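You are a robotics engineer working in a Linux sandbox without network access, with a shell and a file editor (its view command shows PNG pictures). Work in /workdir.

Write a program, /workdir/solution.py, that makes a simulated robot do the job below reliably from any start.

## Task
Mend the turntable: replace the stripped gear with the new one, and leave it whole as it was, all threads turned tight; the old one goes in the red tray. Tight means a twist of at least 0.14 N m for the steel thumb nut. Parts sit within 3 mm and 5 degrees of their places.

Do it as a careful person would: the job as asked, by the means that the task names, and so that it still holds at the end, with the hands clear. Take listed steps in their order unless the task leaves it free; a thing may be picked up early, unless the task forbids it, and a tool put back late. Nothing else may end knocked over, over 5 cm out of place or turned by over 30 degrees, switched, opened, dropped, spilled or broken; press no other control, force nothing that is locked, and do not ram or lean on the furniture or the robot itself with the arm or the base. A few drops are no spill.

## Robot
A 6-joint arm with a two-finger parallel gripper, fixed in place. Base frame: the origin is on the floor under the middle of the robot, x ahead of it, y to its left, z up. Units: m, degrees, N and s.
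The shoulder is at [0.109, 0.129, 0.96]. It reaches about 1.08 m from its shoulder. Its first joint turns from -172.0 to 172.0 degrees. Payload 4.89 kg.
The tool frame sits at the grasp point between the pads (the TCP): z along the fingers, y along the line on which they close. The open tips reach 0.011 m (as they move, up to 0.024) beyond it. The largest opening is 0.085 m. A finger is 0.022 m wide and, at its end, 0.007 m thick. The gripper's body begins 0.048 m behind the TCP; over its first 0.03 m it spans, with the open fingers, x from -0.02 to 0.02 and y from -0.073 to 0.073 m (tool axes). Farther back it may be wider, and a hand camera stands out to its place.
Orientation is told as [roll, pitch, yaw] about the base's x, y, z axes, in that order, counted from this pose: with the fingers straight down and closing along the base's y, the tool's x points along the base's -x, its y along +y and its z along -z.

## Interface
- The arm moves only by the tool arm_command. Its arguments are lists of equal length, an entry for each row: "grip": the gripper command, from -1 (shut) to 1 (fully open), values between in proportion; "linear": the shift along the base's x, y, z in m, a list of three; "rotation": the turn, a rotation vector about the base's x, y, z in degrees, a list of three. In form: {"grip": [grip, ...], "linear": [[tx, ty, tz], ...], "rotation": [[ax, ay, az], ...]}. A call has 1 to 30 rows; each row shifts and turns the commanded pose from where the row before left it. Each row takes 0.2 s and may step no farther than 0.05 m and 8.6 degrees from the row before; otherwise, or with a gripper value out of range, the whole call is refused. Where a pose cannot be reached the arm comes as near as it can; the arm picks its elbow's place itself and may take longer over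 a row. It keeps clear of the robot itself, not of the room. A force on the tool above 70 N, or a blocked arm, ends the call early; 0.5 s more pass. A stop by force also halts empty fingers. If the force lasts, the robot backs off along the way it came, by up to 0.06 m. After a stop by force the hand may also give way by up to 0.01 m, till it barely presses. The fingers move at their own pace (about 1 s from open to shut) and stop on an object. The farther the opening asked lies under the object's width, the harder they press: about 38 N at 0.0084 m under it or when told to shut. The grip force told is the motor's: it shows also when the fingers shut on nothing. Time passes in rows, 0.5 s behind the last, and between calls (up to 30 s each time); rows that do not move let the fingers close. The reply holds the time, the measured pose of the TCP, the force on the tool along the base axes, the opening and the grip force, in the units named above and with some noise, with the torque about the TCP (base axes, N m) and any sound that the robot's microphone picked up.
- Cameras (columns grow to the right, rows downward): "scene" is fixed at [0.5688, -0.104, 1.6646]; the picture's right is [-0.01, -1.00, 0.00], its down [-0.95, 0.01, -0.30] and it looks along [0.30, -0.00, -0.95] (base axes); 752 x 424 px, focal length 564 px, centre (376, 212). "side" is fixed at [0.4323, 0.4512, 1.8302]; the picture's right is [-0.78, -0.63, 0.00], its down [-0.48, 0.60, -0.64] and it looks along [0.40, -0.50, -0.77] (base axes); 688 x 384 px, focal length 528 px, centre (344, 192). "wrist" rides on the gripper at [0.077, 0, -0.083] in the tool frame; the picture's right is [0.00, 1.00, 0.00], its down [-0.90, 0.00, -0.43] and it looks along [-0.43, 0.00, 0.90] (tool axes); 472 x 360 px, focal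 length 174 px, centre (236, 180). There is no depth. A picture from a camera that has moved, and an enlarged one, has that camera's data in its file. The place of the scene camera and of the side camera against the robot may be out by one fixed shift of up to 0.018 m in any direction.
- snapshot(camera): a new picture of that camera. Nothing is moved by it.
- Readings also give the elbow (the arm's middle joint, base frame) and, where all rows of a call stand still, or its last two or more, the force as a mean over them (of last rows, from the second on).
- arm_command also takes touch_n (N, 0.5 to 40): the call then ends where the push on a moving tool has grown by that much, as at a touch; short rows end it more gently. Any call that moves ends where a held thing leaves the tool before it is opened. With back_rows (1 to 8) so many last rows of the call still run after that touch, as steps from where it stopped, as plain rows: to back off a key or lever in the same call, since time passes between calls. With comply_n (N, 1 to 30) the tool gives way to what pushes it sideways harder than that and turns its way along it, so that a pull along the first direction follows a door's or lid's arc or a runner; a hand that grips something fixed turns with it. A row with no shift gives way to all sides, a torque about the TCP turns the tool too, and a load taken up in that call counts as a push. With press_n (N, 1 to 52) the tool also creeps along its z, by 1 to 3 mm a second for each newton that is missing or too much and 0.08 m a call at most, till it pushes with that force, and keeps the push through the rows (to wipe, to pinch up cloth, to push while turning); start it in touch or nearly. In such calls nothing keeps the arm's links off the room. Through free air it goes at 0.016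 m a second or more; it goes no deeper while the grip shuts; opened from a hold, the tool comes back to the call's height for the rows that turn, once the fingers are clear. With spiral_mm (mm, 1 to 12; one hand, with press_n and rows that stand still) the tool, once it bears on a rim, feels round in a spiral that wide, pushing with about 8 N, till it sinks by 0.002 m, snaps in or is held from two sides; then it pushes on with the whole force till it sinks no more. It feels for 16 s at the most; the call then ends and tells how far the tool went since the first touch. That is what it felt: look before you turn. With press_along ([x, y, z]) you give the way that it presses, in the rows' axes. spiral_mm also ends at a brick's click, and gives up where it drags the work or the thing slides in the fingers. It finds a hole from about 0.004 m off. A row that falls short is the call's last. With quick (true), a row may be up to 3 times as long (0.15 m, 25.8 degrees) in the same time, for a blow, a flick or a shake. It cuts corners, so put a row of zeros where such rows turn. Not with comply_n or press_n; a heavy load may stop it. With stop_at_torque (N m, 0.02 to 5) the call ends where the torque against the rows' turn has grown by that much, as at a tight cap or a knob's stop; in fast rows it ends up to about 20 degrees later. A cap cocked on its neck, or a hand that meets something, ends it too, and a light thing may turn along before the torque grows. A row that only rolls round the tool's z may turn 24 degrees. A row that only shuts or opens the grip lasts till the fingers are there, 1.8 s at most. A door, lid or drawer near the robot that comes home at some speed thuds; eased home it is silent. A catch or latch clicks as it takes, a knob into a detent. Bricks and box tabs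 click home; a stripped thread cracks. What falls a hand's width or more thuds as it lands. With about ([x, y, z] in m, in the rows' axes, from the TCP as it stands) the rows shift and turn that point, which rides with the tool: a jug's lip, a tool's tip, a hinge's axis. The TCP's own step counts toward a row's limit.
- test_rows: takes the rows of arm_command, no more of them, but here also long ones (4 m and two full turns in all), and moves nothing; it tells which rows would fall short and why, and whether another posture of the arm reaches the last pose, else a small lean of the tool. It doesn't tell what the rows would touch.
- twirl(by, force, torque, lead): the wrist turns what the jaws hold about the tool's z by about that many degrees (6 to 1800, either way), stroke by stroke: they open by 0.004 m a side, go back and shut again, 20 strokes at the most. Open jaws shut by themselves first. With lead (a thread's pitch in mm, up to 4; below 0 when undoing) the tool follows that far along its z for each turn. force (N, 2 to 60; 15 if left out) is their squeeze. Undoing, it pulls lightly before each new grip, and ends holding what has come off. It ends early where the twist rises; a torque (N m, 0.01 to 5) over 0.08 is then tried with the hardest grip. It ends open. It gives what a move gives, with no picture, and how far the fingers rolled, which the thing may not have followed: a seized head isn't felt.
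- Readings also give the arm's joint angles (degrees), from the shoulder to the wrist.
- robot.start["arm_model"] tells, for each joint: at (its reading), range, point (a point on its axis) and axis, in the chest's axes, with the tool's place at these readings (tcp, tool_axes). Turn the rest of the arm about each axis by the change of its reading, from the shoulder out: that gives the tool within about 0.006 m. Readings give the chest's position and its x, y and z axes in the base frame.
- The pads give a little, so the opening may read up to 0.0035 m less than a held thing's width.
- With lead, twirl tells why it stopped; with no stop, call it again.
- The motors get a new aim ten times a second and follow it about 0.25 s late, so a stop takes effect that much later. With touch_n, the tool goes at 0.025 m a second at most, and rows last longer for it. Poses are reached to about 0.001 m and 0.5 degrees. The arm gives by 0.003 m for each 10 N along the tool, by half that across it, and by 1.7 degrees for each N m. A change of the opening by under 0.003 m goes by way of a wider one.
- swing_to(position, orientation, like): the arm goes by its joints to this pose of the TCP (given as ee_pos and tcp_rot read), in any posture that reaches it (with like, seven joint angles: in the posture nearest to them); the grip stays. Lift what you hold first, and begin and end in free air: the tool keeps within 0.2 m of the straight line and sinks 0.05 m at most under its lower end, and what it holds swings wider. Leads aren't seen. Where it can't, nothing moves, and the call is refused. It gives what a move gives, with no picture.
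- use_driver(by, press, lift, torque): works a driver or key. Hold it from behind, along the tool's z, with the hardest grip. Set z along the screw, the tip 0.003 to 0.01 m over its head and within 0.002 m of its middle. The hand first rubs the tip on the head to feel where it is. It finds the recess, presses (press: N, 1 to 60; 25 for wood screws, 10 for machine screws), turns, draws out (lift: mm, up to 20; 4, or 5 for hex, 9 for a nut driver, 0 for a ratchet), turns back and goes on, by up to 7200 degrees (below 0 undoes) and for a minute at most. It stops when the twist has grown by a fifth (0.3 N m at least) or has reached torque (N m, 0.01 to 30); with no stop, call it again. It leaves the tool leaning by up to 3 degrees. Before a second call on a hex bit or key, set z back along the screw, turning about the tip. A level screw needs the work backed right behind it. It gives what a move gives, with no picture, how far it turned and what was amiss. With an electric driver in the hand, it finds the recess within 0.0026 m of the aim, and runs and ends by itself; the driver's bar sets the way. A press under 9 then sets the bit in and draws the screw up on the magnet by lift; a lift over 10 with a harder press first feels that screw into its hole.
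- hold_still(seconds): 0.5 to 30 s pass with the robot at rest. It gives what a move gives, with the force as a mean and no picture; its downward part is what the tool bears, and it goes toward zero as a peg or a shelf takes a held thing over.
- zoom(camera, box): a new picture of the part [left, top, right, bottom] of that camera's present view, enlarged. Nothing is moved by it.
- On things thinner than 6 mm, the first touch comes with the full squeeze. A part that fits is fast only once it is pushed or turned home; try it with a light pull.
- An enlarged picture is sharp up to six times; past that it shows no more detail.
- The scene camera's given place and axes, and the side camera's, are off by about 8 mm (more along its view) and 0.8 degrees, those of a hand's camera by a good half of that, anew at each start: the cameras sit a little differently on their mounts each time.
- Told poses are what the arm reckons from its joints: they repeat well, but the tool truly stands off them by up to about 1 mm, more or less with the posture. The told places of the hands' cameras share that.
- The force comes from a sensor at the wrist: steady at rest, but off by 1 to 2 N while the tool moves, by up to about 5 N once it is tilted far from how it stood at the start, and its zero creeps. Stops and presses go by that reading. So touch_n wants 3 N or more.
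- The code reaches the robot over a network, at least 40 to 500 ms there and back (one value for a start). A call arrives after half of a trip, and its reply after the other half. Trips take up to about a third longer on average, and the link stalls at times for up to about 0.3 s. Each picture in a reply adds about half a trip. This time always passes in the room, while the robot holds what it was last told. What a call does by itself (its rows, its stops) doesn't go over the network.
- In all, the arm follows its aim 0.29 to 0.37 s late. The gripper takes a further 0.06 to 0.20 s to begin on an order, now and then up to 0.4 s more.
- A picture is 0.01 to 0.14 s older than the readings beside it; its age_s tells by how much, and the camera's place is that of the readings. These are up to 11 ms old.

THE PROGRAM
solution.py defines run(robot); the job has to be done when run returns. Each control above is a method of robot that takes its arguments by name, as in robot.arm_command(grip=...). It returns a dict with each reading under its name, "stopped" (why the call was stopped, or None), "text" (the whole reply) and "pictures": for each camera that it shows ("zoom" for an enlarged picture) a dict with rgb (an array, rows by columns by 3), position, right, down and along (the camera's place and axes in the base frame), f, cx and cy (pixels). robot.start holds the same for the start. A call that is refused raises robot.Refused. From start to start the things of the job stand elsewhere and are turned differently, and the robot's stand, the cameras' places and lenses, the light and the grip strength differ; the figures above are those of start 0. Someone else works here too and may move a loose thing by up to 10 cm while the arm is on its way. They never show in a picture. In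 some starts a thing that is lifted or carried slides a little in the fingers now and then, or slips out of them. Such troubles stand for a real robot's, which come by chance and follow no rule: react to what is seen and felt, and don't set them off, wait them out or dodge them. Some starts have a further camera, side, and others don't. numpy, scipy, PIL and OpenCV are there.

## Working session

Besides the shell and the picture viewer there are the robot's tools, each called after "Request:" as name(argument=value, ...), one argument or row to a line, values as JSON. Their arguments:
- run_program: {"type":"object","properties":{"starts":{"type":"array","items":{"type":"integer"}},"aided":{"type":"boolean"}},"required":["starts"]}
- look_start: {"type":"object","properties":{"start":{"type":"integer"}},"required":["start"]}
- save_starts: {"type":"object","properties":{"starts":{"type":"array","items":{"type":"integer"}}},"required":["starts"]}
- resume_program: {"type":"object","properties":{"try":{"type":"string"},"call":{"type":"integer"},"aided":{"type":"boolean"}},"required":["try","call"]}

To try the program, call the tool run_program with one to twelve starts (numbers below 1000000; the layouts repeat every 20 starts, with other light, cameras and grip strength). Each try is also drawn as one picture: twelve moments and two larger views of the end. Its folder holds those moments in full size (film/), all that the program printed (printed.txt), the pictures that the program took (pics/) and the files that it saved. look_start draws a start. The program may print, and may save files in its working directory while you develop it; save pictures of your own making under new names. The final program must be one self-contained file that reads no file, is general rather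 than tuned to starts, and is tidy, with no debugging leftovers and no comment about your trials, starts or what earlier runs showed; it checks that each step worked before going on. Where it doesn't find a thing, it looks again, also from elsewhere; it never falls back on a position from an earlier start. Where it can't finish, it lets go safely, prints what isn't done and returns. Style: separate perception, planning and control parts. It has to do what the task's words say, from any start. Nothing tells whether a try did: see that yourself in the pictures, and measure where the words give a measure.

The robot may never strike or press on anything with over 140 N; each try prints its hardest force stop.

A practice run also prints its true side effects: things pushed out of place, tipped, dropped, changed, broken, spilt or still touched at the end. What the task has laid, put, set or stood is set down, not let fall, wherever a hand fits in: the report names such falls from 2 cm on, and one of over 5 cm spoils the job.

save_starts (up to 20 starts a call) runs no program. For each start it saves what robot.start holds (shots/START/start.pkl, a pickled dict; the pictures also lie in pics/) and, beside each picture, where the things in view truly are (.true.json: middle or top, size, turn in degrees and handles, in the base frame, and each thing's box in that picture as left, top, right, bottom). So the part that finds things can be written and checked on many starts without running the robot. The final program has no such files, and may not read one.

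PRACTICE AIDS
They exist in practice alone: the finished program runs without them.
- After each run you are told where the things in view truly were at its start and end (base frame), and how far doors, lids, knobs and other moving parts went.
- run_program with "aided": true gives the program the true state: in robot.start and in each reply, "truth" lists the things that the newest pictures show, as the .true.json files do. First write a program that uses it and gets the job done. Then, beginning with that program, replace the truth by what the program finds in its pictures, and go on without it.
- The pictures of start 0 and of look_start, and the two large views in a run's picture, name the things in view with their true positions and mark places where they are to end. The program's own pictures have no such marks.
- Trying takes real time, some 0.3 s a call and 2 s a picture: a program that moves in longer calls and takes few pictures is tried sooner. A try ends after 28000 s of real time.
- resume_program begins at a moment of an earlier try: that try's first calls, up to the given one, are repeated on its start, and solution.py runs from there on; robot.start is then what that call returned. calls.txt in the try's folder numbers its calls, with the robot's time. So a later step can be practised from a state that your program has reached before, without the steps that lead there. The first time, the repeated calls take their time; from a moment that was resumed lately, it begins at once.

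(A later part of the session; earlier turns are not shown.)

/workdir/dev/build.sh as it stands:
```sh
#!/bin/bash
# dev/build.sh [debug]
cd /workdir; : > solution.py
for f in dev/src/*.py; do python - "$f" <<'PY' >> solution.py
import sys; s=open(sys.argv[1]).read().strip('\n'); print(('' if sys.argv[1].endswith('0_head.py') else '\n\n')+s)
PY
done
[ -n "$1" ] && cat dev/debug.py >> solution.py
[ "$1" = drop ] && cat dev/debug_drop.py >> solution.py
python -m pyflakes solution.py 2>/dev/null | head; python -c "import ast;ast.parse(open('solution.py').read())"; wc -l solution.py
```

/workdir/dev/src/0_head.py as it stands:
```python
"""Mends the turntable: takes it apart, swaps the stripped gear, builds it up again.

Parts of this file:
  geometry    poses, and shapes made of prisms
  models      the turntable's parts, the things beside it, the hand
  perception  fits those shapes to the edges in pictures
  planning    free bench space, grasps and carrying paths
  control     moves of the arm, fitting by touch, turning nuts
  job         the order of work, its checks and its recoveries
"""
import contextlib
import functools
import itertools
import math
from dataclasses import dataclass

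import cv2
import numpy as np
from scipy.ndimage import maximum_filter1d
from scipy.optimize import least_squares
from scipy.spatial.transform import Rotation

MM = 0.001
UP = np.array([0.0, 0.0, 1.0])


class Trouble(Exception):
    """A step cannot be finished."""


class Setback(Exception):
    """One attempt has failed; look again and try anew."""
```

```bash
cd /workdir && cat dev/src/5_*; cat dev/debug.py dev/debug_drop.py
```

```text
# ---------------------------------------------------------------- control

ROW_TURN, ROW_ROLL, CALL_ROWS = 8.3, 23.5, 30
WOUND_UP = 168.0            # the last joint's angle at either end of a stroke
UNDO_STROKE, DO_UP_STROKE = 336.0, 325.0
SEAT_TOLERANCE = 1.2 * MM
DANGLE = 40 * MM            # how much lower a loose load may hang
TIPS_GIVE = 0.5 * MM        # at a light touch
DRAGGING_PRESS, TIGHTENING_TORQUE = 6, 0.2


class Dropped(Setback):
    """The load has left the fingers, at about this pose."""

    def __init__(self, pose):
        super().__init__('it slipped out of the fingers')
        self.pose = pose


class Arm:
    """Moves the tool, and keeps track of the pose last asked of it and of what it holds."""

    def __init__(self, robot):
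        self.robot, self.reading = robot, robot.start
        self.jaws, self._unladen, self._held_width = 1.0, 0.0, 0.0
        self.load, self.grip = None, None       # the part held, and its pose in the tool frame
        self.loose = False                      # whether it has shifted from that pose in some unknown way
        self._anchor()

    @property
    def tool(self):
        turned = Rotation.from_euler('xyz', self.reading['tcp_rot'], degrees=True).as_matrix()
        return Pose(self.reading['ee_pos'], turned @ FINGERS_DOWN)

    @property
    def width(self):
        return self.reading['gripper_width']

    def outline(self):
        """Points of all that rides with the tool, in its frame."""
        if self.load is None:
            return np.vstack([hand(self.width).points, hand((self.jaws + 1) * FULL_OPENING / 2).points, CAMERA_BODY])
        load = self.grip.out(self.load.shape.points)
        if self.loose:
            load = np.vstack([load + shift for shift in grid(DANGLE / 2, DANGLE / 2, (DANGLE,))])
        return np.vstack([hand(self.width).points, CAMERA_BODY, load])

    def take(self, part, grip):
        """Notes that the shut fingers hold this part."""
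        self.load, self.grip, self.loose, self._held_width = part, grip, False, self.width

    def _watch_load(self):
        if self.width < 3 * MM or 'left the tool' in (self.reading['stopped'] or ''):
            self.load = None
            raise Dropped(self.tool @ self.grip)
        if abs(self.width - self._held_width) > MM and not self.loose:
            self.loose = True
            raise Setback('it has shifted in the fingers')

    def _anchor(self):
        self.aim, self._samples = self.tool, 1

    def _send(self, rows, **options):
        """Runs rows of (shift, turn); tells whether they were stopped."""
        for first in range(0, len(rows), CALL_ROWS):
            shifts, turns = np.array(rows[first:first + CALL_ROWS]).transpose(1, 0, 2)
            self.reading = self.robot.arm_command(
                grip=[self.jaws] * len(shifts), linear=shifts.tolist(), rotation=turns.tolist(), **options)
            self.aim = functools.reduce(lambda aim, row: aim.moved(*row), zip(shifts, turns), self.aim)
            self._correct_aim(shifts.sum(axis=0), options)
            if self.load is not None:
                self._watch_load()
            if self.reading['stopped']:
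                return True
        return False

    def _correct_aim(self, shift, options):
        """A touch leaves the aim somewhere on its line; free moves average the servo's scatter out."""
        miss, stopped = self.tool.at - self.aim.at, self.reading['stopped']
        if stopped and 'touch_n' in options:
            self.aim = self.aim.shifted(unit(shift) * (miss @ unit(shift)))
        elif stopped or 'press_n' in options or np.linalg.norm(miss) > 5 * MM:
            self._anchor()
        elif np.linalg.norm(shift) > 8 * MM:
            self._samples = min(self._samples + 1, 4)
            self.aim = self.aim.moved(miss / self._samples, turn_between(self.aim.axes, self.tool.axes) / self._samples)

    def _rows(self, poses, step):
        """Rows through the poses; each makes up for the rounding of the one before."""
        rows, asked = [], self.aim
        for pose in poses:
            start, shift, spin = asked, pose.at - asked.at, turn_between(asked.axes, pose.axes)
            count = math.ceil(max(np.linalg.norm(shift) / step, np.linalg.norm(spin) / ROW_TURN, 1))
            for share in np.arange(1, count + 1) / count:
                wanted = start.moved(share * shift, share * spin)
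                rows.append(((wanted.at - asked.at).round(4), turn_between(asked.axes, wanted.axes).round(1)))
                asked = asked.moved(*rows[-1])
        return rows

    def go(self, *poses):
        """Moves through free air."""
        stopped = self._send(self._rows(poses, 45 * MM if self.load is None else 25 * MM))
        if stopped or np.linalg.norm(self.tool.at - poses[-1].at) > 5 * MM:
            raise Setback(f'the arm did not get through ({self.reading["stopped"] or "out of reach"})')

    def feel_to(self, point, force=6, step=5 * MM):
        """Goes straight to a point unless it meets that force; tells whether it did."""
        return self._send(self._rows([Pose(point, self.aim.axes)], step), touch_n=force)

    def stay(self, rows=1, **options):
        self._send(np.zeros((rows, 2, 3)), **options)

    def weigh(self):
        self.stay(3)
        return self.reading['mean force'][2]

    def set_jaws(self, width):
        """Sets the opening for the moves to come."""
        self.jaws = min(1.0, 2 * width / FULL_OPENING - 1)

    def open(self, width):
        self.load = None
        self.set_jaws(width)
        self.stay()

    def shut(self):
        self._unladen = self.reading['ft_force'][2]
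        self.set_jaws(0.0)
        self.stay()

    def lift_to(self, point):
        """Lifts the load straight up to a point; tells whether it came freely."""
        for _ in range(4):
            if not self.feel_to(point, force=7):
                return True
            if self.weigh() < self._unladen - 6:
                break
        return False

    def set_down(self, point, doubt=10 * MM):
        """Comes down till the tool or its load bears on something; gives how far over the point that was."""
        if not self.feel_to(point + UP * doubt, force=5):
            self.feel_to(point - UP * (doubt + 2 * MM), force=4, step=1.5 * MM)
        return self.tool.at[2] - point[2]

    def drag(self, shift):
        """Presses on what the finger tips touch, and slides it over the bench."""
        self.stay(3, press_n=DRAGGING_PRESS)
        self._send(self._rows([self.aim.shifted(shift)], 2 * MM), press_n=DRAGGING_PRESS)
        self.open(self.width + 6 * MM)

    def insert(self, tool):
        """Feels the load on to its pin or into its socket; tells whether it went home with the tool there."""
        for _ in range(3):
            touched = self.feel_to(at_height(self.aim.at, tool.at[2] - 5 * MM), force=5, step=2 * MM)
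            if self.tool.at[2] - tool.at[2] < SEAT_TOLERANCE:
                return touched
            self.stay(3, press_n=8, spiral_mm=3, press_along=[0, 0, -1])
            if self.tool.at[2] - tool.at[2] < SEAT_TOLERANCE:
                self._send(self._rows([Pose(at_height(tool.at, self.aim.at[2]), tool.axes)], 2 * MM))
                return True
        return False

    def roll(self, angle, rise=0.0, **options):
        """Turns the upright tool about itself, anticlockwise as seen from above."""
        shares = np.linspace(0, 1, math.ceil(max(abs(angle) / ROW_ROLL, 1)) + 1)
        steps = zip(np.diff((shares * rise).round(4)).round(4), np.diff((shares * angle).round(1)).round(1))
        return self._send([(UP * shift, UP * spin) for shift, spin in steps], **options)

    def wind_up(self, way):
        """Rolls back as far as the wrist goes, ready for a stroke anticlockwise (1) or clockwise (-1)."""
        self.roll(self.reading['joint angles'][-1] - way * WOUND_UP)

    def _thread_holds(self, weight):
        """Pulls lightly at the nut, and comes back; tells whether it held."""
        start = self.aim
        self._send(self._rows([start.shifted(UP * 2.5 * MM)], MM))
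        holds = self.weigh() - weight < -2.5
        if holds:
            self._send(self._rows([start], 5 * MM))
        return holds

    def unscrew(self, nut, stud_top):
        """Turns the nut between the open fingers off; 'stud_top' is the TCP's place with it at the thread's end."""
        weight, point = self.weigh(), self.aim.at
        for _ in range(11):
            self.shut()
            if abs(self.width - nut.width) > 4 * MM:
                raise Setback('the fingers did not close on it')
            rise = min(UNDO_STROKE / 360 * THREAD_PITCH, max(stud_top[2] - point[2], 0.0))
            self.roll(UNDO_STROKE, rise)
            point = at_height(stud_top, point[2] + rise)
            if point[2] > stud_top[2] - 0.2 * MM and not self._thread_holds(weight):
                return
            self.open(nut.width + 10 * MM)
            self.wind_up(1)
            self.go(Pose(point, self.aim.axes))
        raise Setback('it did not come off its thread')

    def screw_down(self, nut, stud_top, weight):
        """Starts the held nut, which bears on the thread's end, and turns it down tight. Ends open."""
        lead = DO_UP_STROKE / 360 * THREAD_PITCH
        self.roll(-DO_UP_STROKE, -lead, stop_at_torque=0.25)
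        if not self._thread_holds(weight):
            raise Setback('the thread did not catch')
        for stroke in range(1, int(THREAD_LENGTH / lead)):
            self.open(nut.width + 10 * MM)
            self.wind_up(-1)
            self.go(Pose(stud_top - UP * stroke * lead, self.aim.axes))
            self.shut()
            if self.roll(-DO_UP_STROKE, -lead, stop_at_torque=0.25):
                break
        self.open(nut.width + 10 * MM)
        self.roll(self.reading['joint angles'][-1])
        self.go(Pose(stud_top - UP * (THREAD_LENGTH - 0.5 * MM), self.aim.axes))

    def tighten(self):
        """Twirls the nut between the open fingers; tells whether the twist rose to the tightening torque."""
        for _ in range(4):
            self.reading = self.robot.twirl(by=720, force=30, lead=THREAD_PITCH / MM, torque=TIGHTENING_TORQUE)
            self._anchor()
            if 'rose to the torque' in self.reading['text']:
                return True
        return False


class Eye:
    """The camera on the hand."""

    def __init__(self, robot, arm):
        self.robot, self.arm, self.mount = robot, arm, CAMERA_MOUNT
        self.whole = robot.start['pictures']['wrist']

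    def shoot(self, points=None):
        """A picture and the tool's pose; enlarged on the points, if any are given."""
        if points is None:
            picture = self.robot.snapshot(camera='wrist')['pictures']['wrist']
        else:
            picture = self.robot.zoom(camera='wrist', box=self._frame(points))['pictures']['zoom']
        return picture, Pose(self.arm.tool.at, told_camera(picture).axes @ CAMERA_MOUNT.axes.T)

    def _frame(self, points):
        size = np.array(self.whole['rgb'].shape[1::-1])
        pixels = View(self.whole, self.arm.tool @ self.mount).project(points).clip(0, size)
        half = (np.clip(np.max(np.ptp(pixels, axis=0) / size), 0.17, 1.0) * size / 2).astype(int)
        middle = np.clip((pixels.min(axis=0) + pixels.max(axis=0)) / 2, half, size - half).astype(int)
        return np.r_[middle - half, middle + half].tolist()

    def view(self, points=None):
        picture, tool = self.shoot(points)
        screens = [(hand(self.arm.width), tool)]
        if self.arm.load is not None:
            screens.append((self.arm.load.shape, tool @ self.arm.grip))
        return View(picture, tool @ self.mount, screens)

    def view_of_load(self):
        """A view of the held part, in the tool frame."""
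        picture, _ = self.shoot(surroundings(self.arm.load, self.arm.tool @ self.arm.grip, 15 * MM))
        return View(picture, self.mount, [(hand(self.arm.width), Pose(np.zeros(3)))])


# ================================================================ DEBUG LAYER (not in the final file)
import pickle, sys, time, traceback
np.set_printoptions(precision=1, suppress=True, linewidth=200)
LOG = open('log.txt', 'w'); PICS = []; G = {'truth': [], 'time': 0, 'tag': ''}
def log(*a): print(*a, file=LOG); LOG.flush()
STD = ('time', 'ee_pos', 'tcp_rot', 'ft_force', 'moment', 'gripper_width', 'gripper_force', 'joint angles', 'elbow', 'chest position', 'chest axes', "joints allow a turn about the tool's z of")
TRUE = {DECK: 'turntable deck', DISC: 'blue index disc', MOTOR: 'turntable motor', NUTS[0]: 'steel thumb nut', NUTS[1]: 'steel thumb nut', PLATE: 'aluminium bearing plate', BRASS_GEAR: 'brass step gear',
        BLACK_GEAR: 'black step gear', OLD_GEAR: 'stripped gear', NEW_GEAR: 'new gear', BASE: 'turntable base', REST: 'wooden motor rest', TRAY: 'red tray'}
TRUE = {k.name: v for k, v in TRUE.items()}
def vs_truth(thing, pose):
    c = [t for t in G['truth'] if t['name'] == TRUE.get(thing.name) and 'centre' in t]
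    if not c: return ''
    m = pose.out((BASE if thing.name == BASE.name else thing).shape.middle); t = min(c, key=lambda t: apart(t['centre'], m))
    return f"| true-est {(np.array(t['centre']) - m) * 1e3} yaw {wrap(t['yaw'] + 180 - pose.yaw, thing.period or 1e-3):.1f} tilt {t.get('tilt')}/{pose.tilt:.0f}"
class Proxy:
    def __init__(s, r): s.r = r; s.start = r.start; s.Refused = r.Refused
    def __getattr__(s, name):
        def call(**k):
            r = getattr(s.r, name)(**k); G['n'] = G.get('n', 0) + 1
            if r.get('truth') and r.get('pictures'): G['truth'] = r['truth']
            G['time'] = r.get('time', G['time'])
            if 'ee_pos' in r:
                extra = [l for l in r['text'].split('\n') if l.split(':')[0] not in STD]
                o = {a: b for a, b in k.items() if a not in ('grip', 'linear', 'rotation')}
                d = f"{len(k['grip'])} d{np.sum(k['linear'], 0) * 1e3} r{np.sum(k['rotation'], 0)}" if 'grip' in k else name
                log('      #', G['n'], r['time'], d, r['ee_pos'], r['tcp_rot'], 'F', r['ft_force'], 'w', r['gripper_width'], o or '', extra or '')
            return r
        return call
def wrapm(owner, name, after=None, before=None):
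    f = owner[name] if isinstance(owner, dict) else getattr(owner, name)
    def g(*a, **k):
        if before: before(*a, **k)
        t0 = time.process_time(); r = f(*a, **k); G['dt'] = time.process_time() - t0
        if after: after(r, *a, **k)
        return r
    owner.__setitem__(name, g) if isinstance(owner, dict) else setattr(owner, name, g)
def _shot(r, eye, points=None):
    p, tool = r; q = {k: v for k, v in p.items() if k != 'rgb'}; q['png'] = cv2.imencode('.png', p['rgb'])[1]
    fr = sys._getframe(2); names = []
    while fr: names.append(fr.f_code.co_name); fr = fr.f_back
    a = eye.arm; b = G['mender'].bench
    PICS.append(dict(tag=G['tag'], by=[n for n in names if n != 'g' and n[0] != '<'][:4], pic=q, tool=(tool.at, tool.axes), mount=(eye.mount.at, eye.mount.axes), w=a.width, truth=G['truth'], n=G['n'], time=G['time'],
                     load=a.load and (a.load.name, a.grip.at, a.grip.axes), poses={t.name: (p.at, p.axes) for t, p in b.poses.items()}, mounted=[t.name for t in b.mounted], z=b.z,
                     reserved={t.name: (p.at, p.axes) for t, p in b.reserved.items()}))
wrapm(Eye, 'shoot', _shot)
wrapm(globals(), 'look_up', lambda r, th, pose, v, s: log(f'  look[{len(PICS) - 1}]', th.name, f'share {r.share:.2f} n {r.count} shift {(r.pose.at - pose.at) * 1e3} spin {wrap(r.pose.yaw - pose.yaw):.1f}', vs_truth(th, r.pose)))
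def _grip(r, part, grip, view):
    r = (r is not grip, r or grip); s = fit(part, r[1], [view], slack=BETWEEN_PADS); b, a = grip.out(part.shape.corners), s.pose.out(part.shape.corners)
    log(f'  grip[{len(PICS) - 1}]', part.name, 'SLID' if r[0] else 'ok', f'share {s.share:.2f} across {np.linalg.norm(np.cross(a - b, unit(b - view.camera.at)), axis=1).mean() * 1e3:.1f} d {(s.pose.at - grip.at) * 1e3} {angle_of(s.pose.axes @ grip.axes.T):.1f}', vs_truth(part, G['mender'].arm.tool @ r[1]))
wrapm(globals(), 'check_grip', _grip)
wrapm(globals(), 'search', lambda r, th, *a, **k: log(f'  search[{len(PICS) - 1}]', th.name, f"{G['dt']:.0f}s", *[f'\n      {s.pose.at * 1e3} tilt {s.pose.tilt:.0f} yaw {s.pose.yaw:.0f} share {s.share:.2f} n {s.count} {vs_truth(th, s.pose)}' for s in distinct(th, r)[:3]]))
wrapm(globals(), 'solve_mount', lambda r, *a: log('  mount', (r[0].at - CAMERA_MOUNT.at) * 1e3, turn_between(CAMERA_MOUNT.axes, r[0].axes).round(2).tolist(), 'cap', r[1] * 1e3, 'moved', (r[1] - a[2]) * 1e3, f'err {r[2] * 1e3:.2f}'))
wrapm(Bench, 'enter', lambda r, b, th, pose: log('  enter', th.name, pose.at * 1e3, f'tilt {pose.tilt:.0f} yaw {pose.yaw:.0f}', 'mounted' if th in b.mounted else ''))
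wrapm(Bench, 'set_height', before=lambda b, z: log(f'  bench z {b.z * 1e3:.1f} -> {z * 1e3:.1f}'))
def _map(r, b, views): G['unknown'] = b.unknown.copy(); G['corner'] = b.corner
wrapm(Bench, 'map_unknown', _map)
def _plan(m, part, t):
    put = t.target @ t.grip.inverse(); R = m.lookout.reach
    log('  pick', part.name, t.pick.at * 1e3, f'yaw {R.twist_and_lean(t.pick)[0]:.0f} lean {lean_of(t.pick):.0f} ->', put.at * 1e3, f'yaw {R.twist_and_lean(put)[0]:.0f} lean {lean_of(put):.0f}')
wrapm(Mender, '_pick', before=_plan)
wrapm(Arm, 'drag', before=lambda a, s: log('  drag', s * 1e3))
wrapm(Arm, 'insert', lambda r, a, tool: log('  insert', r, (a.tool.at - tool.at) * 1e3))
wrapm(Arm, 'set_down', lambda r, a, p, **k: log(f'  set_down {r * 1e3:.1f}'))
wrapm(Arm, 'tighten', lambda r, a: log('  tighten', r))
def _persist(task, attempt):
    G['tag'] = task; log('==', task, G['time'], '#', G.get('n'))
    def logged():
        try: return attempt()
        except Setback as e: log('  SETBACK', e, G['time'], '#', G['n']); raise
    return _persist0(task, logged)
_persist0 = Mender._persist; Mender._persist = staticmethod(_persist)
wrapm(Mender, '__init__', before=lambda m, r: G.__setitem__('mender', m))
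_run0 = run
def run(robot):
    try: _run0(Proxy(robot))
    except Exception: print(traceback.format_exc()[-900:]); log(traceback.format_exc())
    finally:
        log('== end', G['time'], time.process_time()); pickle.dump(PICS, open('pics.pkl', 'wb'))
        if 'unknown' in G: np.savez_compressed('unknown.npz', unknown=G['unknown'], corner=G['corner'])

# ---- practice only: lets go of loads at random points of the way
import zlib
def _arm_drop(m, part, t):
    rng = G.setdefault('rng', np.random.default_rng(zlib.crc32(m.lookout.robot.start['pictures']['scene']['rgb'].tobytes())))
    first = G['tag'] not in G.setdefault('tasks', set()); G['tasks'].add(G['tag'])
    G['drop'] = first and rng.random() < DROP_SHARE.get(part.name, 0.3)
DROP_SHARE = {'motor': .5, 'bearing plate': .5, 'brass gear': .5, 'deck': .4, 'index disc': .2}
wrapm(Mender, '_pick', before=_arm_drop)
_go0 = Arm.go
def _go(arm, *poses):
    if arm.load is not None and G.get('drop') and len(poses) > 1:
        G['drop'] = False; k = G['rng'].uniform(0, len(poses)); path = [arm.aim, *poses]; a, b = path[int(k)], path[int(k) + 1]
        _go0(arm, *path[1:int(k) + 1], Pose(a.at + (k % 1) * (b.at - a.at), a.axes))
        part, pose = arm.load, arm.tool @ arm.grip
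        log('  DROP', part.name, G['mender'].bench.poses[BASE].into(pose.at) * 1e3, '#', G['n'])
        arm.open(arm.width + 8 * MM); arm.stay(4); arm.set_jaws(0.0)
        raise Dropped(pose)
    _go0(arm, *poses)
Arm.go = _go
```

```bash
cd /workdir && cat dev/src/6_*
```

```text
# ---------------------------------------------------------------- job

MOST_ATTEMPTS, MOST_MOVES, MOST_STRETCHES = 9, 7, 12
OVERVIEW_HEIGHT, SEARCH_HEIGHT = 0.26, 0.18
CAP_HEIGHT = MOTOR.seat.at[2] + MOTOR.shape.size[2]

# The tool's yaw, and the motor's cap in the tool frame, for the pictures that show how the camera is mounted.
MOUNT_VIEWS = ((0, (0.04, 0.06, 0.10)), (90, (0, -0.06, 0.05)), (90, (0.07, 0.03, 0.05)), (0, (0, 0, 0.045)),
               (-90, (0.07, -0.05, 0.06)), (-90, (-0.01, 0.05, 0.10)), (-150, (0, 0, 0.05)))


def close_height(thing):
    """The TCP's height for a close look; the fingers clear the thing even if it has landed on the base."""
    return HOVER + max(10 * MM, thing.shape.size[2] - 30 * MM)


class Lookout:
    """Takes the hand's camera round, to make the map of the bench and to keep it true."""

    def __init__(self, robot, arm):
        self.robot, self.arm = robot, arm
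        self.eye, self.reach, self.bench = Eye(robot, arm), Reach(robot.start), None

    def planner(self, thing=None):
        return Planner(self.bench, self.reach, thing)

    def travel(self, tool, opening=None):
        """Takes the empty hand up from the bench, and only then changes its opening and goes over to a pose."""
        arm = self.arm
        rise = min(tool.at[2], self.bench.z + HOVER) - arm.aim.at[2]
        if rise > 5 * MM:
            arm.go(arm.aim.shifted(UP * rise))
        if opening is not None:
            arm.set_jaws(opening)
        arm.go(*self.planner().route(arm.aim, tool, arm.outline()), tool)

    def view_from(self, tool, points=None, opening=None):
        self.travel(tool, opening)
        return self.eye.view(points)

    def overview(self, point, aside):
        return self.view_from(fingers_down(point + (0, aside, OVERVIEW_HEIGHT), 0))

    def survey(self):
        """Finds the turntable, measures the camera's mount and the bench's height, and maps the bench."""
        self._find_turntable()
        bench, turntable = self.bench, self.bench.model(BASE)
        cap = bench.pose_of(MOTOR).out(UP * MOTOR.shape.size[2])
        shots = [self._shoot_cap(cap, *view) for view in MOUNT_VIEWS]
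        self.eye.mount, cap, error = solve_mount(shots, CAMERA_MOUNT, cap)
        if error > 1.5 * MM:
            raise Setback("the pictures of the motor's cap do not agree")
        bench.poses[BASE] = bench.poses[BASE].shifted(cap - bench.pose_of(MOTOR).out(UP * MOTOR.shape.size[2]))
        bench.z = bench.poses[BASE].at[2]
        views = [self.overview(bench.poses[BASE].at, aside) for aside in (-0.27, -0.09, 0.09, 0.27)]
        bench.poses[BASE] = fit(turntable, bench.poses[BASE], views, slack=ON_A_LEVEL).pose
        for thing in (TRAY, REST, NEW_GEAR):
            self._spot(thing, views)
        bench.map_unknown(views)
        bench.set_height(self._touch_bench())
        self.eye.mount, _, _ = solve_mount(shots, CAMERA_MOUNT, cap, bench.z + CAP_HEIGHT)

    def _find_turntable(self):
        for aside in (0.09, 0.2, 0.3):
            guesses = [sighting for camera in self.robot.start['pictures'] for sighting in
                       spot_turntable(View(self.robot.snapshot(camera=camera)['pictures'][camera]))]
            ahead = Pose(at_height(self.arm.aim.at + (0.2, 0, 0), BENCH_HEIGHT))
            self.bench = Bench(best_of(guesses).pose if guesses else ahead)
            point = at_height(self.bench.poses[BASE].at - (0.08, 0, 0), max(self.bench.z, BENCH_HEIGHT))
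            views = [self.overview(point, side * aside) for side in (1, -1)]
            sightings = [fit(TURNTABLE_OUTLINE, sighting.pose, views, slack=UPRIGHT, reach=25 * MM)
                         for view in views for sighting in spot_turntable(view)[:2]]
            if sightings and best_of(sightings).share > 0.36:
                self.bench = Bench(best_of(sightings).pose)
                return
        raise Trouble('the turntable was not found')

    def _shoot_cap(self, cap, yaw, offset):
        tool = fingers_down(cap, yaw)
        self.travel(Pose(tool.out(-np.array(offset)), tool.axes))
        return self.eye.shoot(cap + grid(25 * MM, 25 * MM))

    def _spot(self, thing, views):
        """Maps a thing that stands somewhere on the bench; one that does not show is searched for later."""
        bench = self.bench
        patches = [(middle, half_side, (0.0,)) for middle, half_side, _ in
                   bench.patches(thing, bench.poses[BASE].at, 0.42, 70 * MM)]
        sightings = search(thing, views, patches, screens=bench.solids(), slack=ON_A_LEVEL, step=4 * MM)
        sightings = [sighting for sighting in sightings
                     if sighting.share > 0.8 * thing.least_share and bench.has_room_for(thing, sighting.pose)]
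        if sightings:
            bench.poses[thing] = max(sightings, key=lambda sighting: (
                sighting.evidence - apart(sighting.pose.at, bench.poses[BASE].at) / 0.15)).pose

    def _touch_bench(self):
        """The bench's height, felt with the finger tips on a bare spot beside the turntable."""
        planner = self.planner()
        spots = planner.free_spots((70 * MM, 50 * MM), self.bench.poses[BASE].at)
        if not spots:
            raise Setback('no bare bench shows')
        self.travel(fingers_down(spots[0] + UP * HOVER, planner.usual_yaw), PEEPING_WIDTH)
        miss = self.arm.set_down(spots[0] + UP * tip_reach(self.arm.width), doubt=25 * MM)
        self.arm.go(self.arm.aim.shifted(UP * 40 * MM))
        if abs(miss) > 23 * MM:
            raise Setback('the bench is not felt where it is seen')
        return self.bench.z + miss + TIPS_GIVE

    def confirm(self, thing):
        """Looks from here whether the thing is where the map has it, and refines the map; else strikes it off."""
        bench = self.bench
        if thing in bench.mounted:
            self.confirm(BASE)
        model, pose = bench.model(thing), bench.pose_of(thing)
        view = self.eye.view(surroundings(model, pose, 20 * MM))
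        sighting = look_up(model, pose, view, bench.solids(thing))
        shift, spin = apart(sighting.pose.at, pose.at), abs(wrap(sighting.pose.yaw - pose.yaw))
        most_shift, most_spin = (3 * MM, 3 if thing.long else 8) if thing in bench.mounted else (6 * MM, 10)
        if sighting.share < model.least_share or shift > most_shift or spin > most_spin:
            bench.strike_off(thing)
            raise Setback(f'the {thing.name} is not where it was')
        from_above = unit(view.camera.at - pose.at)[2] > math.cos(math.radians(50))
        if thing not in bench.mounted and from_above:
            bench.poses[thing] = sighting.pose

    def find(self, thing):
        """Searches for a thing that is not on the map, then checks those beside it, which it may have knocked."""
        bench = self.bench
        if not self._search(thing, MOST_STRETCHES):
            raise Trouble(f'the {thing.name} was not found')
        points = bench.pose_of(thing).out(thing.shape.points)
        for other, pose in list(bench.poses.items()):
            if other is not thing and other.shape.gap_to(pose.into(points)).min() < 50 * MM:
                with contextlib.suppress(Setback):
                    self.inspect(other)
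                if bench.lacks(other) and not self._search(other, 1):
                    bench.enter(other, pose)

    def inspect(self, thing):
        """Goes over a thing to confirm it."""
        model = self.bench.model(thing)
        points = self.bench.pose_of(thing).out(model.shape.corners)
        for tool in self.planner().viewpoints(points, close_height(model), 1):
            self.travel(tool, PEEPING_WIDTH)
            self.confirm(thing)

    def _search(self, thing, stretches):
        """Looks where the thing last was, then in so many stretches of bench, farther and farther from there."""
        former = self.bench.missing.get(thing, self.bench.poses[BASE])
        if thing in self.bench.missing and self._study(thing, former, former):
            return True
        return any(self._study(thing, sighting.pose, former)
                   for centre in self.planner(thing).search_places(former.at)[:stretches]
                   for sighting in self._scan(thing, centre))

    def _views_of(self, thing, points, height):
        tools = self.planner(thing).viewpoints(points, height, 3)
        return [self.view_from(tool, points, PEEPING_WIDTH) for tool in tools], self.bench.solids(thing)

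    def _scan(self, thing, centre):
        """The few likeliest sightings round a place."""
        bench, model = self.bench, self.bench.model(thing)
        views, known = self._views_of(thing, centre + grid(SEARCH_RADIUS, SEARCH_RADIUS), SEARCH_HEIGHT)
        if len(views) < 2:
            return []
        views = [view.overlook(known) for view in views]
        sightings = search(model, views, bench.patches(thing, centre, SEARCH_RADIUS), model.tilts, known,
                           step=max(3 * MM, model.shape.radius / 15), tries=24)
        sightings = [sighting for sighting in sightings
                     if sighting.share > 0.6 * model.least_share and bench.has_room_for(thing, sighting.pose)]
        return distinct(model, sightings)[:3]

    def _study(self, thing, guess, former):
        """Looks closely from three sides; if the thing is near the guessed pose, puts it on the map."""
        bench, model = self.bench, self.bench.model(thing)
        views, known = self._views_of(thing, surroundings(model, guess, 25 * MM), close_height(model))
        if len(views) < 2:
            return False
        patches = bench.patches(thing, guess.out(model.shape.middle), 0.0, 24 * MM)
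        sightings = [fit(model, guess, views, known), *search(model, views, patches, model.tilts, known)]
        sightings = [sighting for sighting in sightings
                     if sighting.share > model.least_share and bench.has_room_for(thing, sighting.pose)]
        if not sightings:
            return False
        pose = best_of(sightings).pose
        if thing in NUTS:
            pose = fit(thing, right_way_round(thing, pose, views, known), views, known).pose
        bench.enter(thing, turned_like(thing, pose, former))
        return True


@dataclass
class Place:
    """Where a part is to stand: in the frame of its host, or in the robot's if that is None."""
    host: Thing
    pose: Pose
    period: float       # the turns about the upright that are as good; 0 for any


class Mender:
    """Takes the turntable apart and builds it up again, one checked transfer at a time."""

    def __init__(self, robot):
        self.arm = Arm(robot)
        self.lookout = Lookout(robot, self.arm)
        self.home, self.tight = self.arm.tool, set()
        self.steps = [
            ('surveying the bench', self._prepare),
            *[(f'taking off the {part.name}', functools.partial(self._bring, part, False)) for part in TAKING_APART],
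            *[(f'fitting the {part.name}', functools.partial(self._bring, part, True)) for part in BUILDING_UP],
            ('checking the tray', self._check_tray)]

    @property
    def bench(self):
        return self.lookout.bench

    def mend(self):
        while self.steps:
            self._persist(*self.steps[0])
            self.steps.pop(0)

    def withdraw(self):
        """Sets down whatever is still held, and takes the hand away."""
        if self.bench is None:
            return
        for step in (self._set_aside, self._let_go, lambda: self.lookout.travel(self.home)):
            with contextlib.suppress(Setback, Trouble):
                step()

    @staticmethod
    def _persist(task, attempt):
        for _ in range(MOST_ATTEMPTS):
            try:
                return attempt()
            except Setback as setback:
                print(f'{task}: {setback}; trying again')
        raise Trouble(f'{task} failed {MOST_ATTEMPTS} times')

    def _prepare(self):
        self.lookout.survey()
        for part in sorted(set(TAKING_APART) - {MOTOR, OLD_GEAR}, key=lambda part: (-part.shape.radius, part.name)):
            self.bench.reserved[part] = self.lookout.planner(part).parking_place(self.bench.pose_of(part).at)

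    def _check_tray(self):
        self._bring(OLD_GEAR, False)
        self.lookout.inspect(OLD_GEAR)

    def _bring(self, part, fitting):
        """One attempt to get a part on to its seat, or else to the place where it is kept."""
        try:
            self._set_aside()
            for _ in range(MOST_MOVES):
                place = self._seat(part) if fitting else self._keeping_place(part)
                for thing in (BASE, place.host, part):
                    if thing is not None and self.bench.lacks(thing):
                        self.lookout.find(thing)
                if self._has_arrived(part, place):
                    return
                self._transfer(part, place)
            raise Setback('it does not stay where it is put')
        except Dropped as dropped:
            self.bench.missing[part] = dropped.pose
            raise

    def _has_arrived(self, part, place):
        bench = self.bench
        if place.host is BASE:
            return part in bench.mounted and (part not in NUTS or part in self.tight)
        if part in bench.mounted or not bench.stands(part, bench.poses[part]):
            return False
        return place.host is None or apart(bench.poses[part].at, bench.poses[place.host].at) < 25 * MM

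    @staticmethod
    def _seat(part):
        raised = part.seat.shifted(UP * THREAD_LENGTH) if part in NUTS else part.seat
        return Place(BASE, raised, 360 if part.long else part.period)

    def _keeping_place(self, part):
        if part is MOTOR:
            return Place(REST, Pose(UP * MOTOR_IN_REST), part.period)
        if part is OLD_GEAR:
            return Place(TRAY, Pose(UP * TRAY_FLOOR), 0)
        return self._parking_place(part, self.bench.reserved.get(part, self.arm.tool).at)

    def _parking_place(self, part, near):
        self.bench.reserved[part] = self.lookout.planner(part).parking_place(near)
        return Place(None, self.bench.reserved[part], 180 if part.long else part.period)

    def _pose_of(self, place):
        return place.pose if place.host is None else self.bench.poses[place.host] @ place.pose

    def _place_on(self, host, pose):
        return Place(host, pose if host is None else self.bench.poses[host].inverse() @ pose, 0)

    def _transfer(self, part, place):
        """Moves the part to the place, and looks whether it stays there."""
        bench, planner = self.bench, self.lookout.planner(part)
        pose, transfer = bench.pose_of(part), None
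        if part in bench.mounted or bench.stands(part, pose):
            pitch = MOST_PITCH if part not in NUTS and not part.long else 0
            transfer = planner.transfer(pose, planner.turnings(self._pose_of(place), place.period), pitch)
        if transfer is None:
            return self._remedy(part, planner.remedy(pose))
        place = self._place_on(place.host, transfer.target)
        self._pick(part, transfer)
        tool = self._deliver(part, place)
        bench.enter(part, bench.poses[BASE] @ part.seat if place.host is BASE else self._pose_of(place))
        self.lookout.travel(self._hover(tool))
        self.lookout.confirm(part)

    def _remedy(self, part, plan):
        """Brings a part that lies awkwardly a step nearer to standing free; it then has to be found anew."""
        arm, bench = self.arm, self.bench
        if plan is None:
            raise Trouble(f'the {part.name} lies where the hand cannot take it')
        if isinstance(plan, Transfer):
            self._pick(part, plan)
            self._deliver(part, self._place_on(None, plan.target))
            return
        self.lookout.travel(self._hover(plan.tool), part.tip_span)
        self.lookout.confirm(part)
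        bench.strike_off(part)
        if abs(arm.set_down(plan.tool.at)) > 9 * MM:
            raise Setback('the finger tips do not feel it')
        arm.drag(plan.shift)
        bench.missing[part] = bench.missing[part].shifted(plan.shift)

    def _hover(self, tool):
        """The pose from which the tool comes straight to this one, square to the line on which it closes."""
        way = unit(UP - tool.axes[:, 1] * tool.axes[2, 1])
        return tool.shifted(way * max(self.bench.z + HOVER - tool.at[2], 45 * MM))

    def _pick(self, part, transfer):
        arm, bench, lookout, in_tool = self.arm, self.bench, self.lookout, transfer.grip
        lookout.travel(self._hover(transfer.pick), part.width + FINGER_SPARE)
        lookout.confirm(part)
        pose = bench.pose_of(part)
        tool, threaded = pose @ in_tool.inverse(), part in NUTS and bench.stud_under(pose) is not None
        arm.go(self._hover(tool))
        if threaded:
            arm.wind_up(1)
        if arm.feel_to(tool.at):
            bench.strike_off(part)
            raise Setback('the fingers met something on the way to it')
        if part not in bench.mounted and not threaded and lean_of(tool) < MOST_PITCH + 1:
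            lookout.confirm(part)
            pose = bench.poses[part]
            arm.go(pose @ in_tool.inverse())
        bench.strike_off(part)
        if threaded:
            self.tight.discard(part)
            arm.unscrew(part, bench.stud_under(pose).out(UP * THREAD_LENGTH) + tool.at - pose.at)
            arm.take(part, in_tool)
        else:
            arm.shut()
            if abs(arm.width - part.width) > (4 if pose.tilt < 1 else 8) * MM:
                self._let_go(part)
                raise Setback('the fingers did not close on it')
            x, _, z = arm.tool.into(pose.at)
            arm.take(part, Pose((x, in_tool.at[1], z), in_tool.axes))

    def _carry(self, tool):
        """Lifts the load, with a feel for anything that holds it back, and takes it over the tool's pose."""
        arm = self.arm
        start, route = arm.aim, self.lookout.planner(arm.load).route(arm.aim, tool, arm.outline())
        if route[0].at[2] > start.at[2] + MM and not arm.lift_to(route[0].at):
            arm.feel_to(start.at, force=12)
            self._let_go()
            raise Setback('it sticks on the way up')
        arm.go(*route[1:])

    def _deliver(self, part, place):
        """Takes the load to the place, fits it or sets it down, and lifts the hand; gives the tool's pose there."""
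        arm, bench, lookout = self.arm, self.bench, self.lookout
        tool = self._pose_of(place) @ arm.grip.inverse()
        if place.host is BASE and part is PLATE:    # it would hide the base, so it waits beside it for the look
            tool = tool.shifted(-math.copysign(75 * MM, tool.axes[0, 1]) * tool.axes[:, 1])
        self._carry(tool)
        if place.host is not None:
            lookout.confirm(place.host)
            self._carry(self._pose_of(place) @ arm.grip.inverse())
        self._check_grip(place)
        target = self._pose_of(place)
        tool = target @ arm.grip.inverse()
        arm.go(Pose(at_height(tool.at, arm.aim.at[2]), tool.axes))
        bench.missing[part] = target
        if place.host is BASE:
            self._fit(part, tool)
        else:
            self._put(part, tool)
        arm.go(Pose(self._hover(tool).at, arm.aim.axes))
        return tool

    def _check_grip(self, place):
        """Looks whether the load has slid: then it is not fitted, and a loose one goes nowhere but on the bench."""
        arm = self.arm
        if arm.loose:
            return
        former, seen = arm.grip, check_grip(arm.load, arm.grip, self.lookout.eye.view_of_load())
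        arm.grip, arm.loose = seen or former, seen is None
        if arm.loose or (seen is not former and place.host is BASE):
            raise Setback('it has slid in the fingers')

    def _put(self, part, tool):
        arm = self.arm
        short = arm.set_down(tool.at)
        if short > 5 * MM and not arm.loose:
            self.bench.block(tool.at, part.shape.radius)
            if short > 20 * MM:
                arm.loose = True
                raise Setback('something is in its way')
        arm.open(part.width + FINGER_SPARE)

    def _fit(self, part, tool):
        arm = self.arm
        if part in NUTS:
            arm.wind_up(-1)
            tool, weight = Pose(tool.at, arm.aim.axes), arm.weigh()
        arm.feel_to(tool.at + UP * (part.entry + 4 * MM))
        if not arm.insert(tool):
            raise Setback('it does not go home')
        if part in NUTS:
            arm.screw_down(part, tool.at, weight)
            if arm.tighten():
                self.tight.add(part)
        arm.open(part.width + FINGER_SPARE)

    def _set_aside(self):
        """Sets down a part that is still in the hand after a setback."""
        arm, part = self.arm, self.arm.load
        if part is None:
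            return
        planner = self.lookout.planner(part)
        for place in ([] if arm.loose else [self._keeping_place(part)]) + [self._parking_place(part, arm.tool.at)]:
            if place.host is None or not self.bench.lacks(place.host):
                _, target = planner.best_target(arm.grip, planner.turnings(self._pose_of(place), place.period))
                if target is not None:
                    self._deliver(part, self._place_on(place.host, target))
                    return
        self._let_go()

    def _let_go(self, part=None):
        """Opens the fingers; what they hold is first lowered till it bears on something."""
        arm = self.arm
        if arm.load is not None:
            part = arm.load
            arm.set_down(arm.aim.at - UP * (part.shape.lowest(arm.aim @ arm.grip) - self.bench.z))
            self.bench.missing[part] = arm.tool @ arm.grip
        arm.open(max(arm.width, part.width if part else 0.0) + FINGER_SPARE)


def run(robot):
    mender = Mender(robot)
    try:
        mender.mend()
        print('The turntable is mended, and the stripped gear is in the red tray.')
    except (Trouble, robot.Refused) as trouble:
        print(f'Stopped: {trouble}. Not done: {"; ".join(task for task, _ in mender.steps)}.')
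    with contextlib.suppress(robot.Refused):
        mender.withdraw()
```

```bash
cd /workdir && dev/build.sh drop
```

```text
1972 solution.py
```

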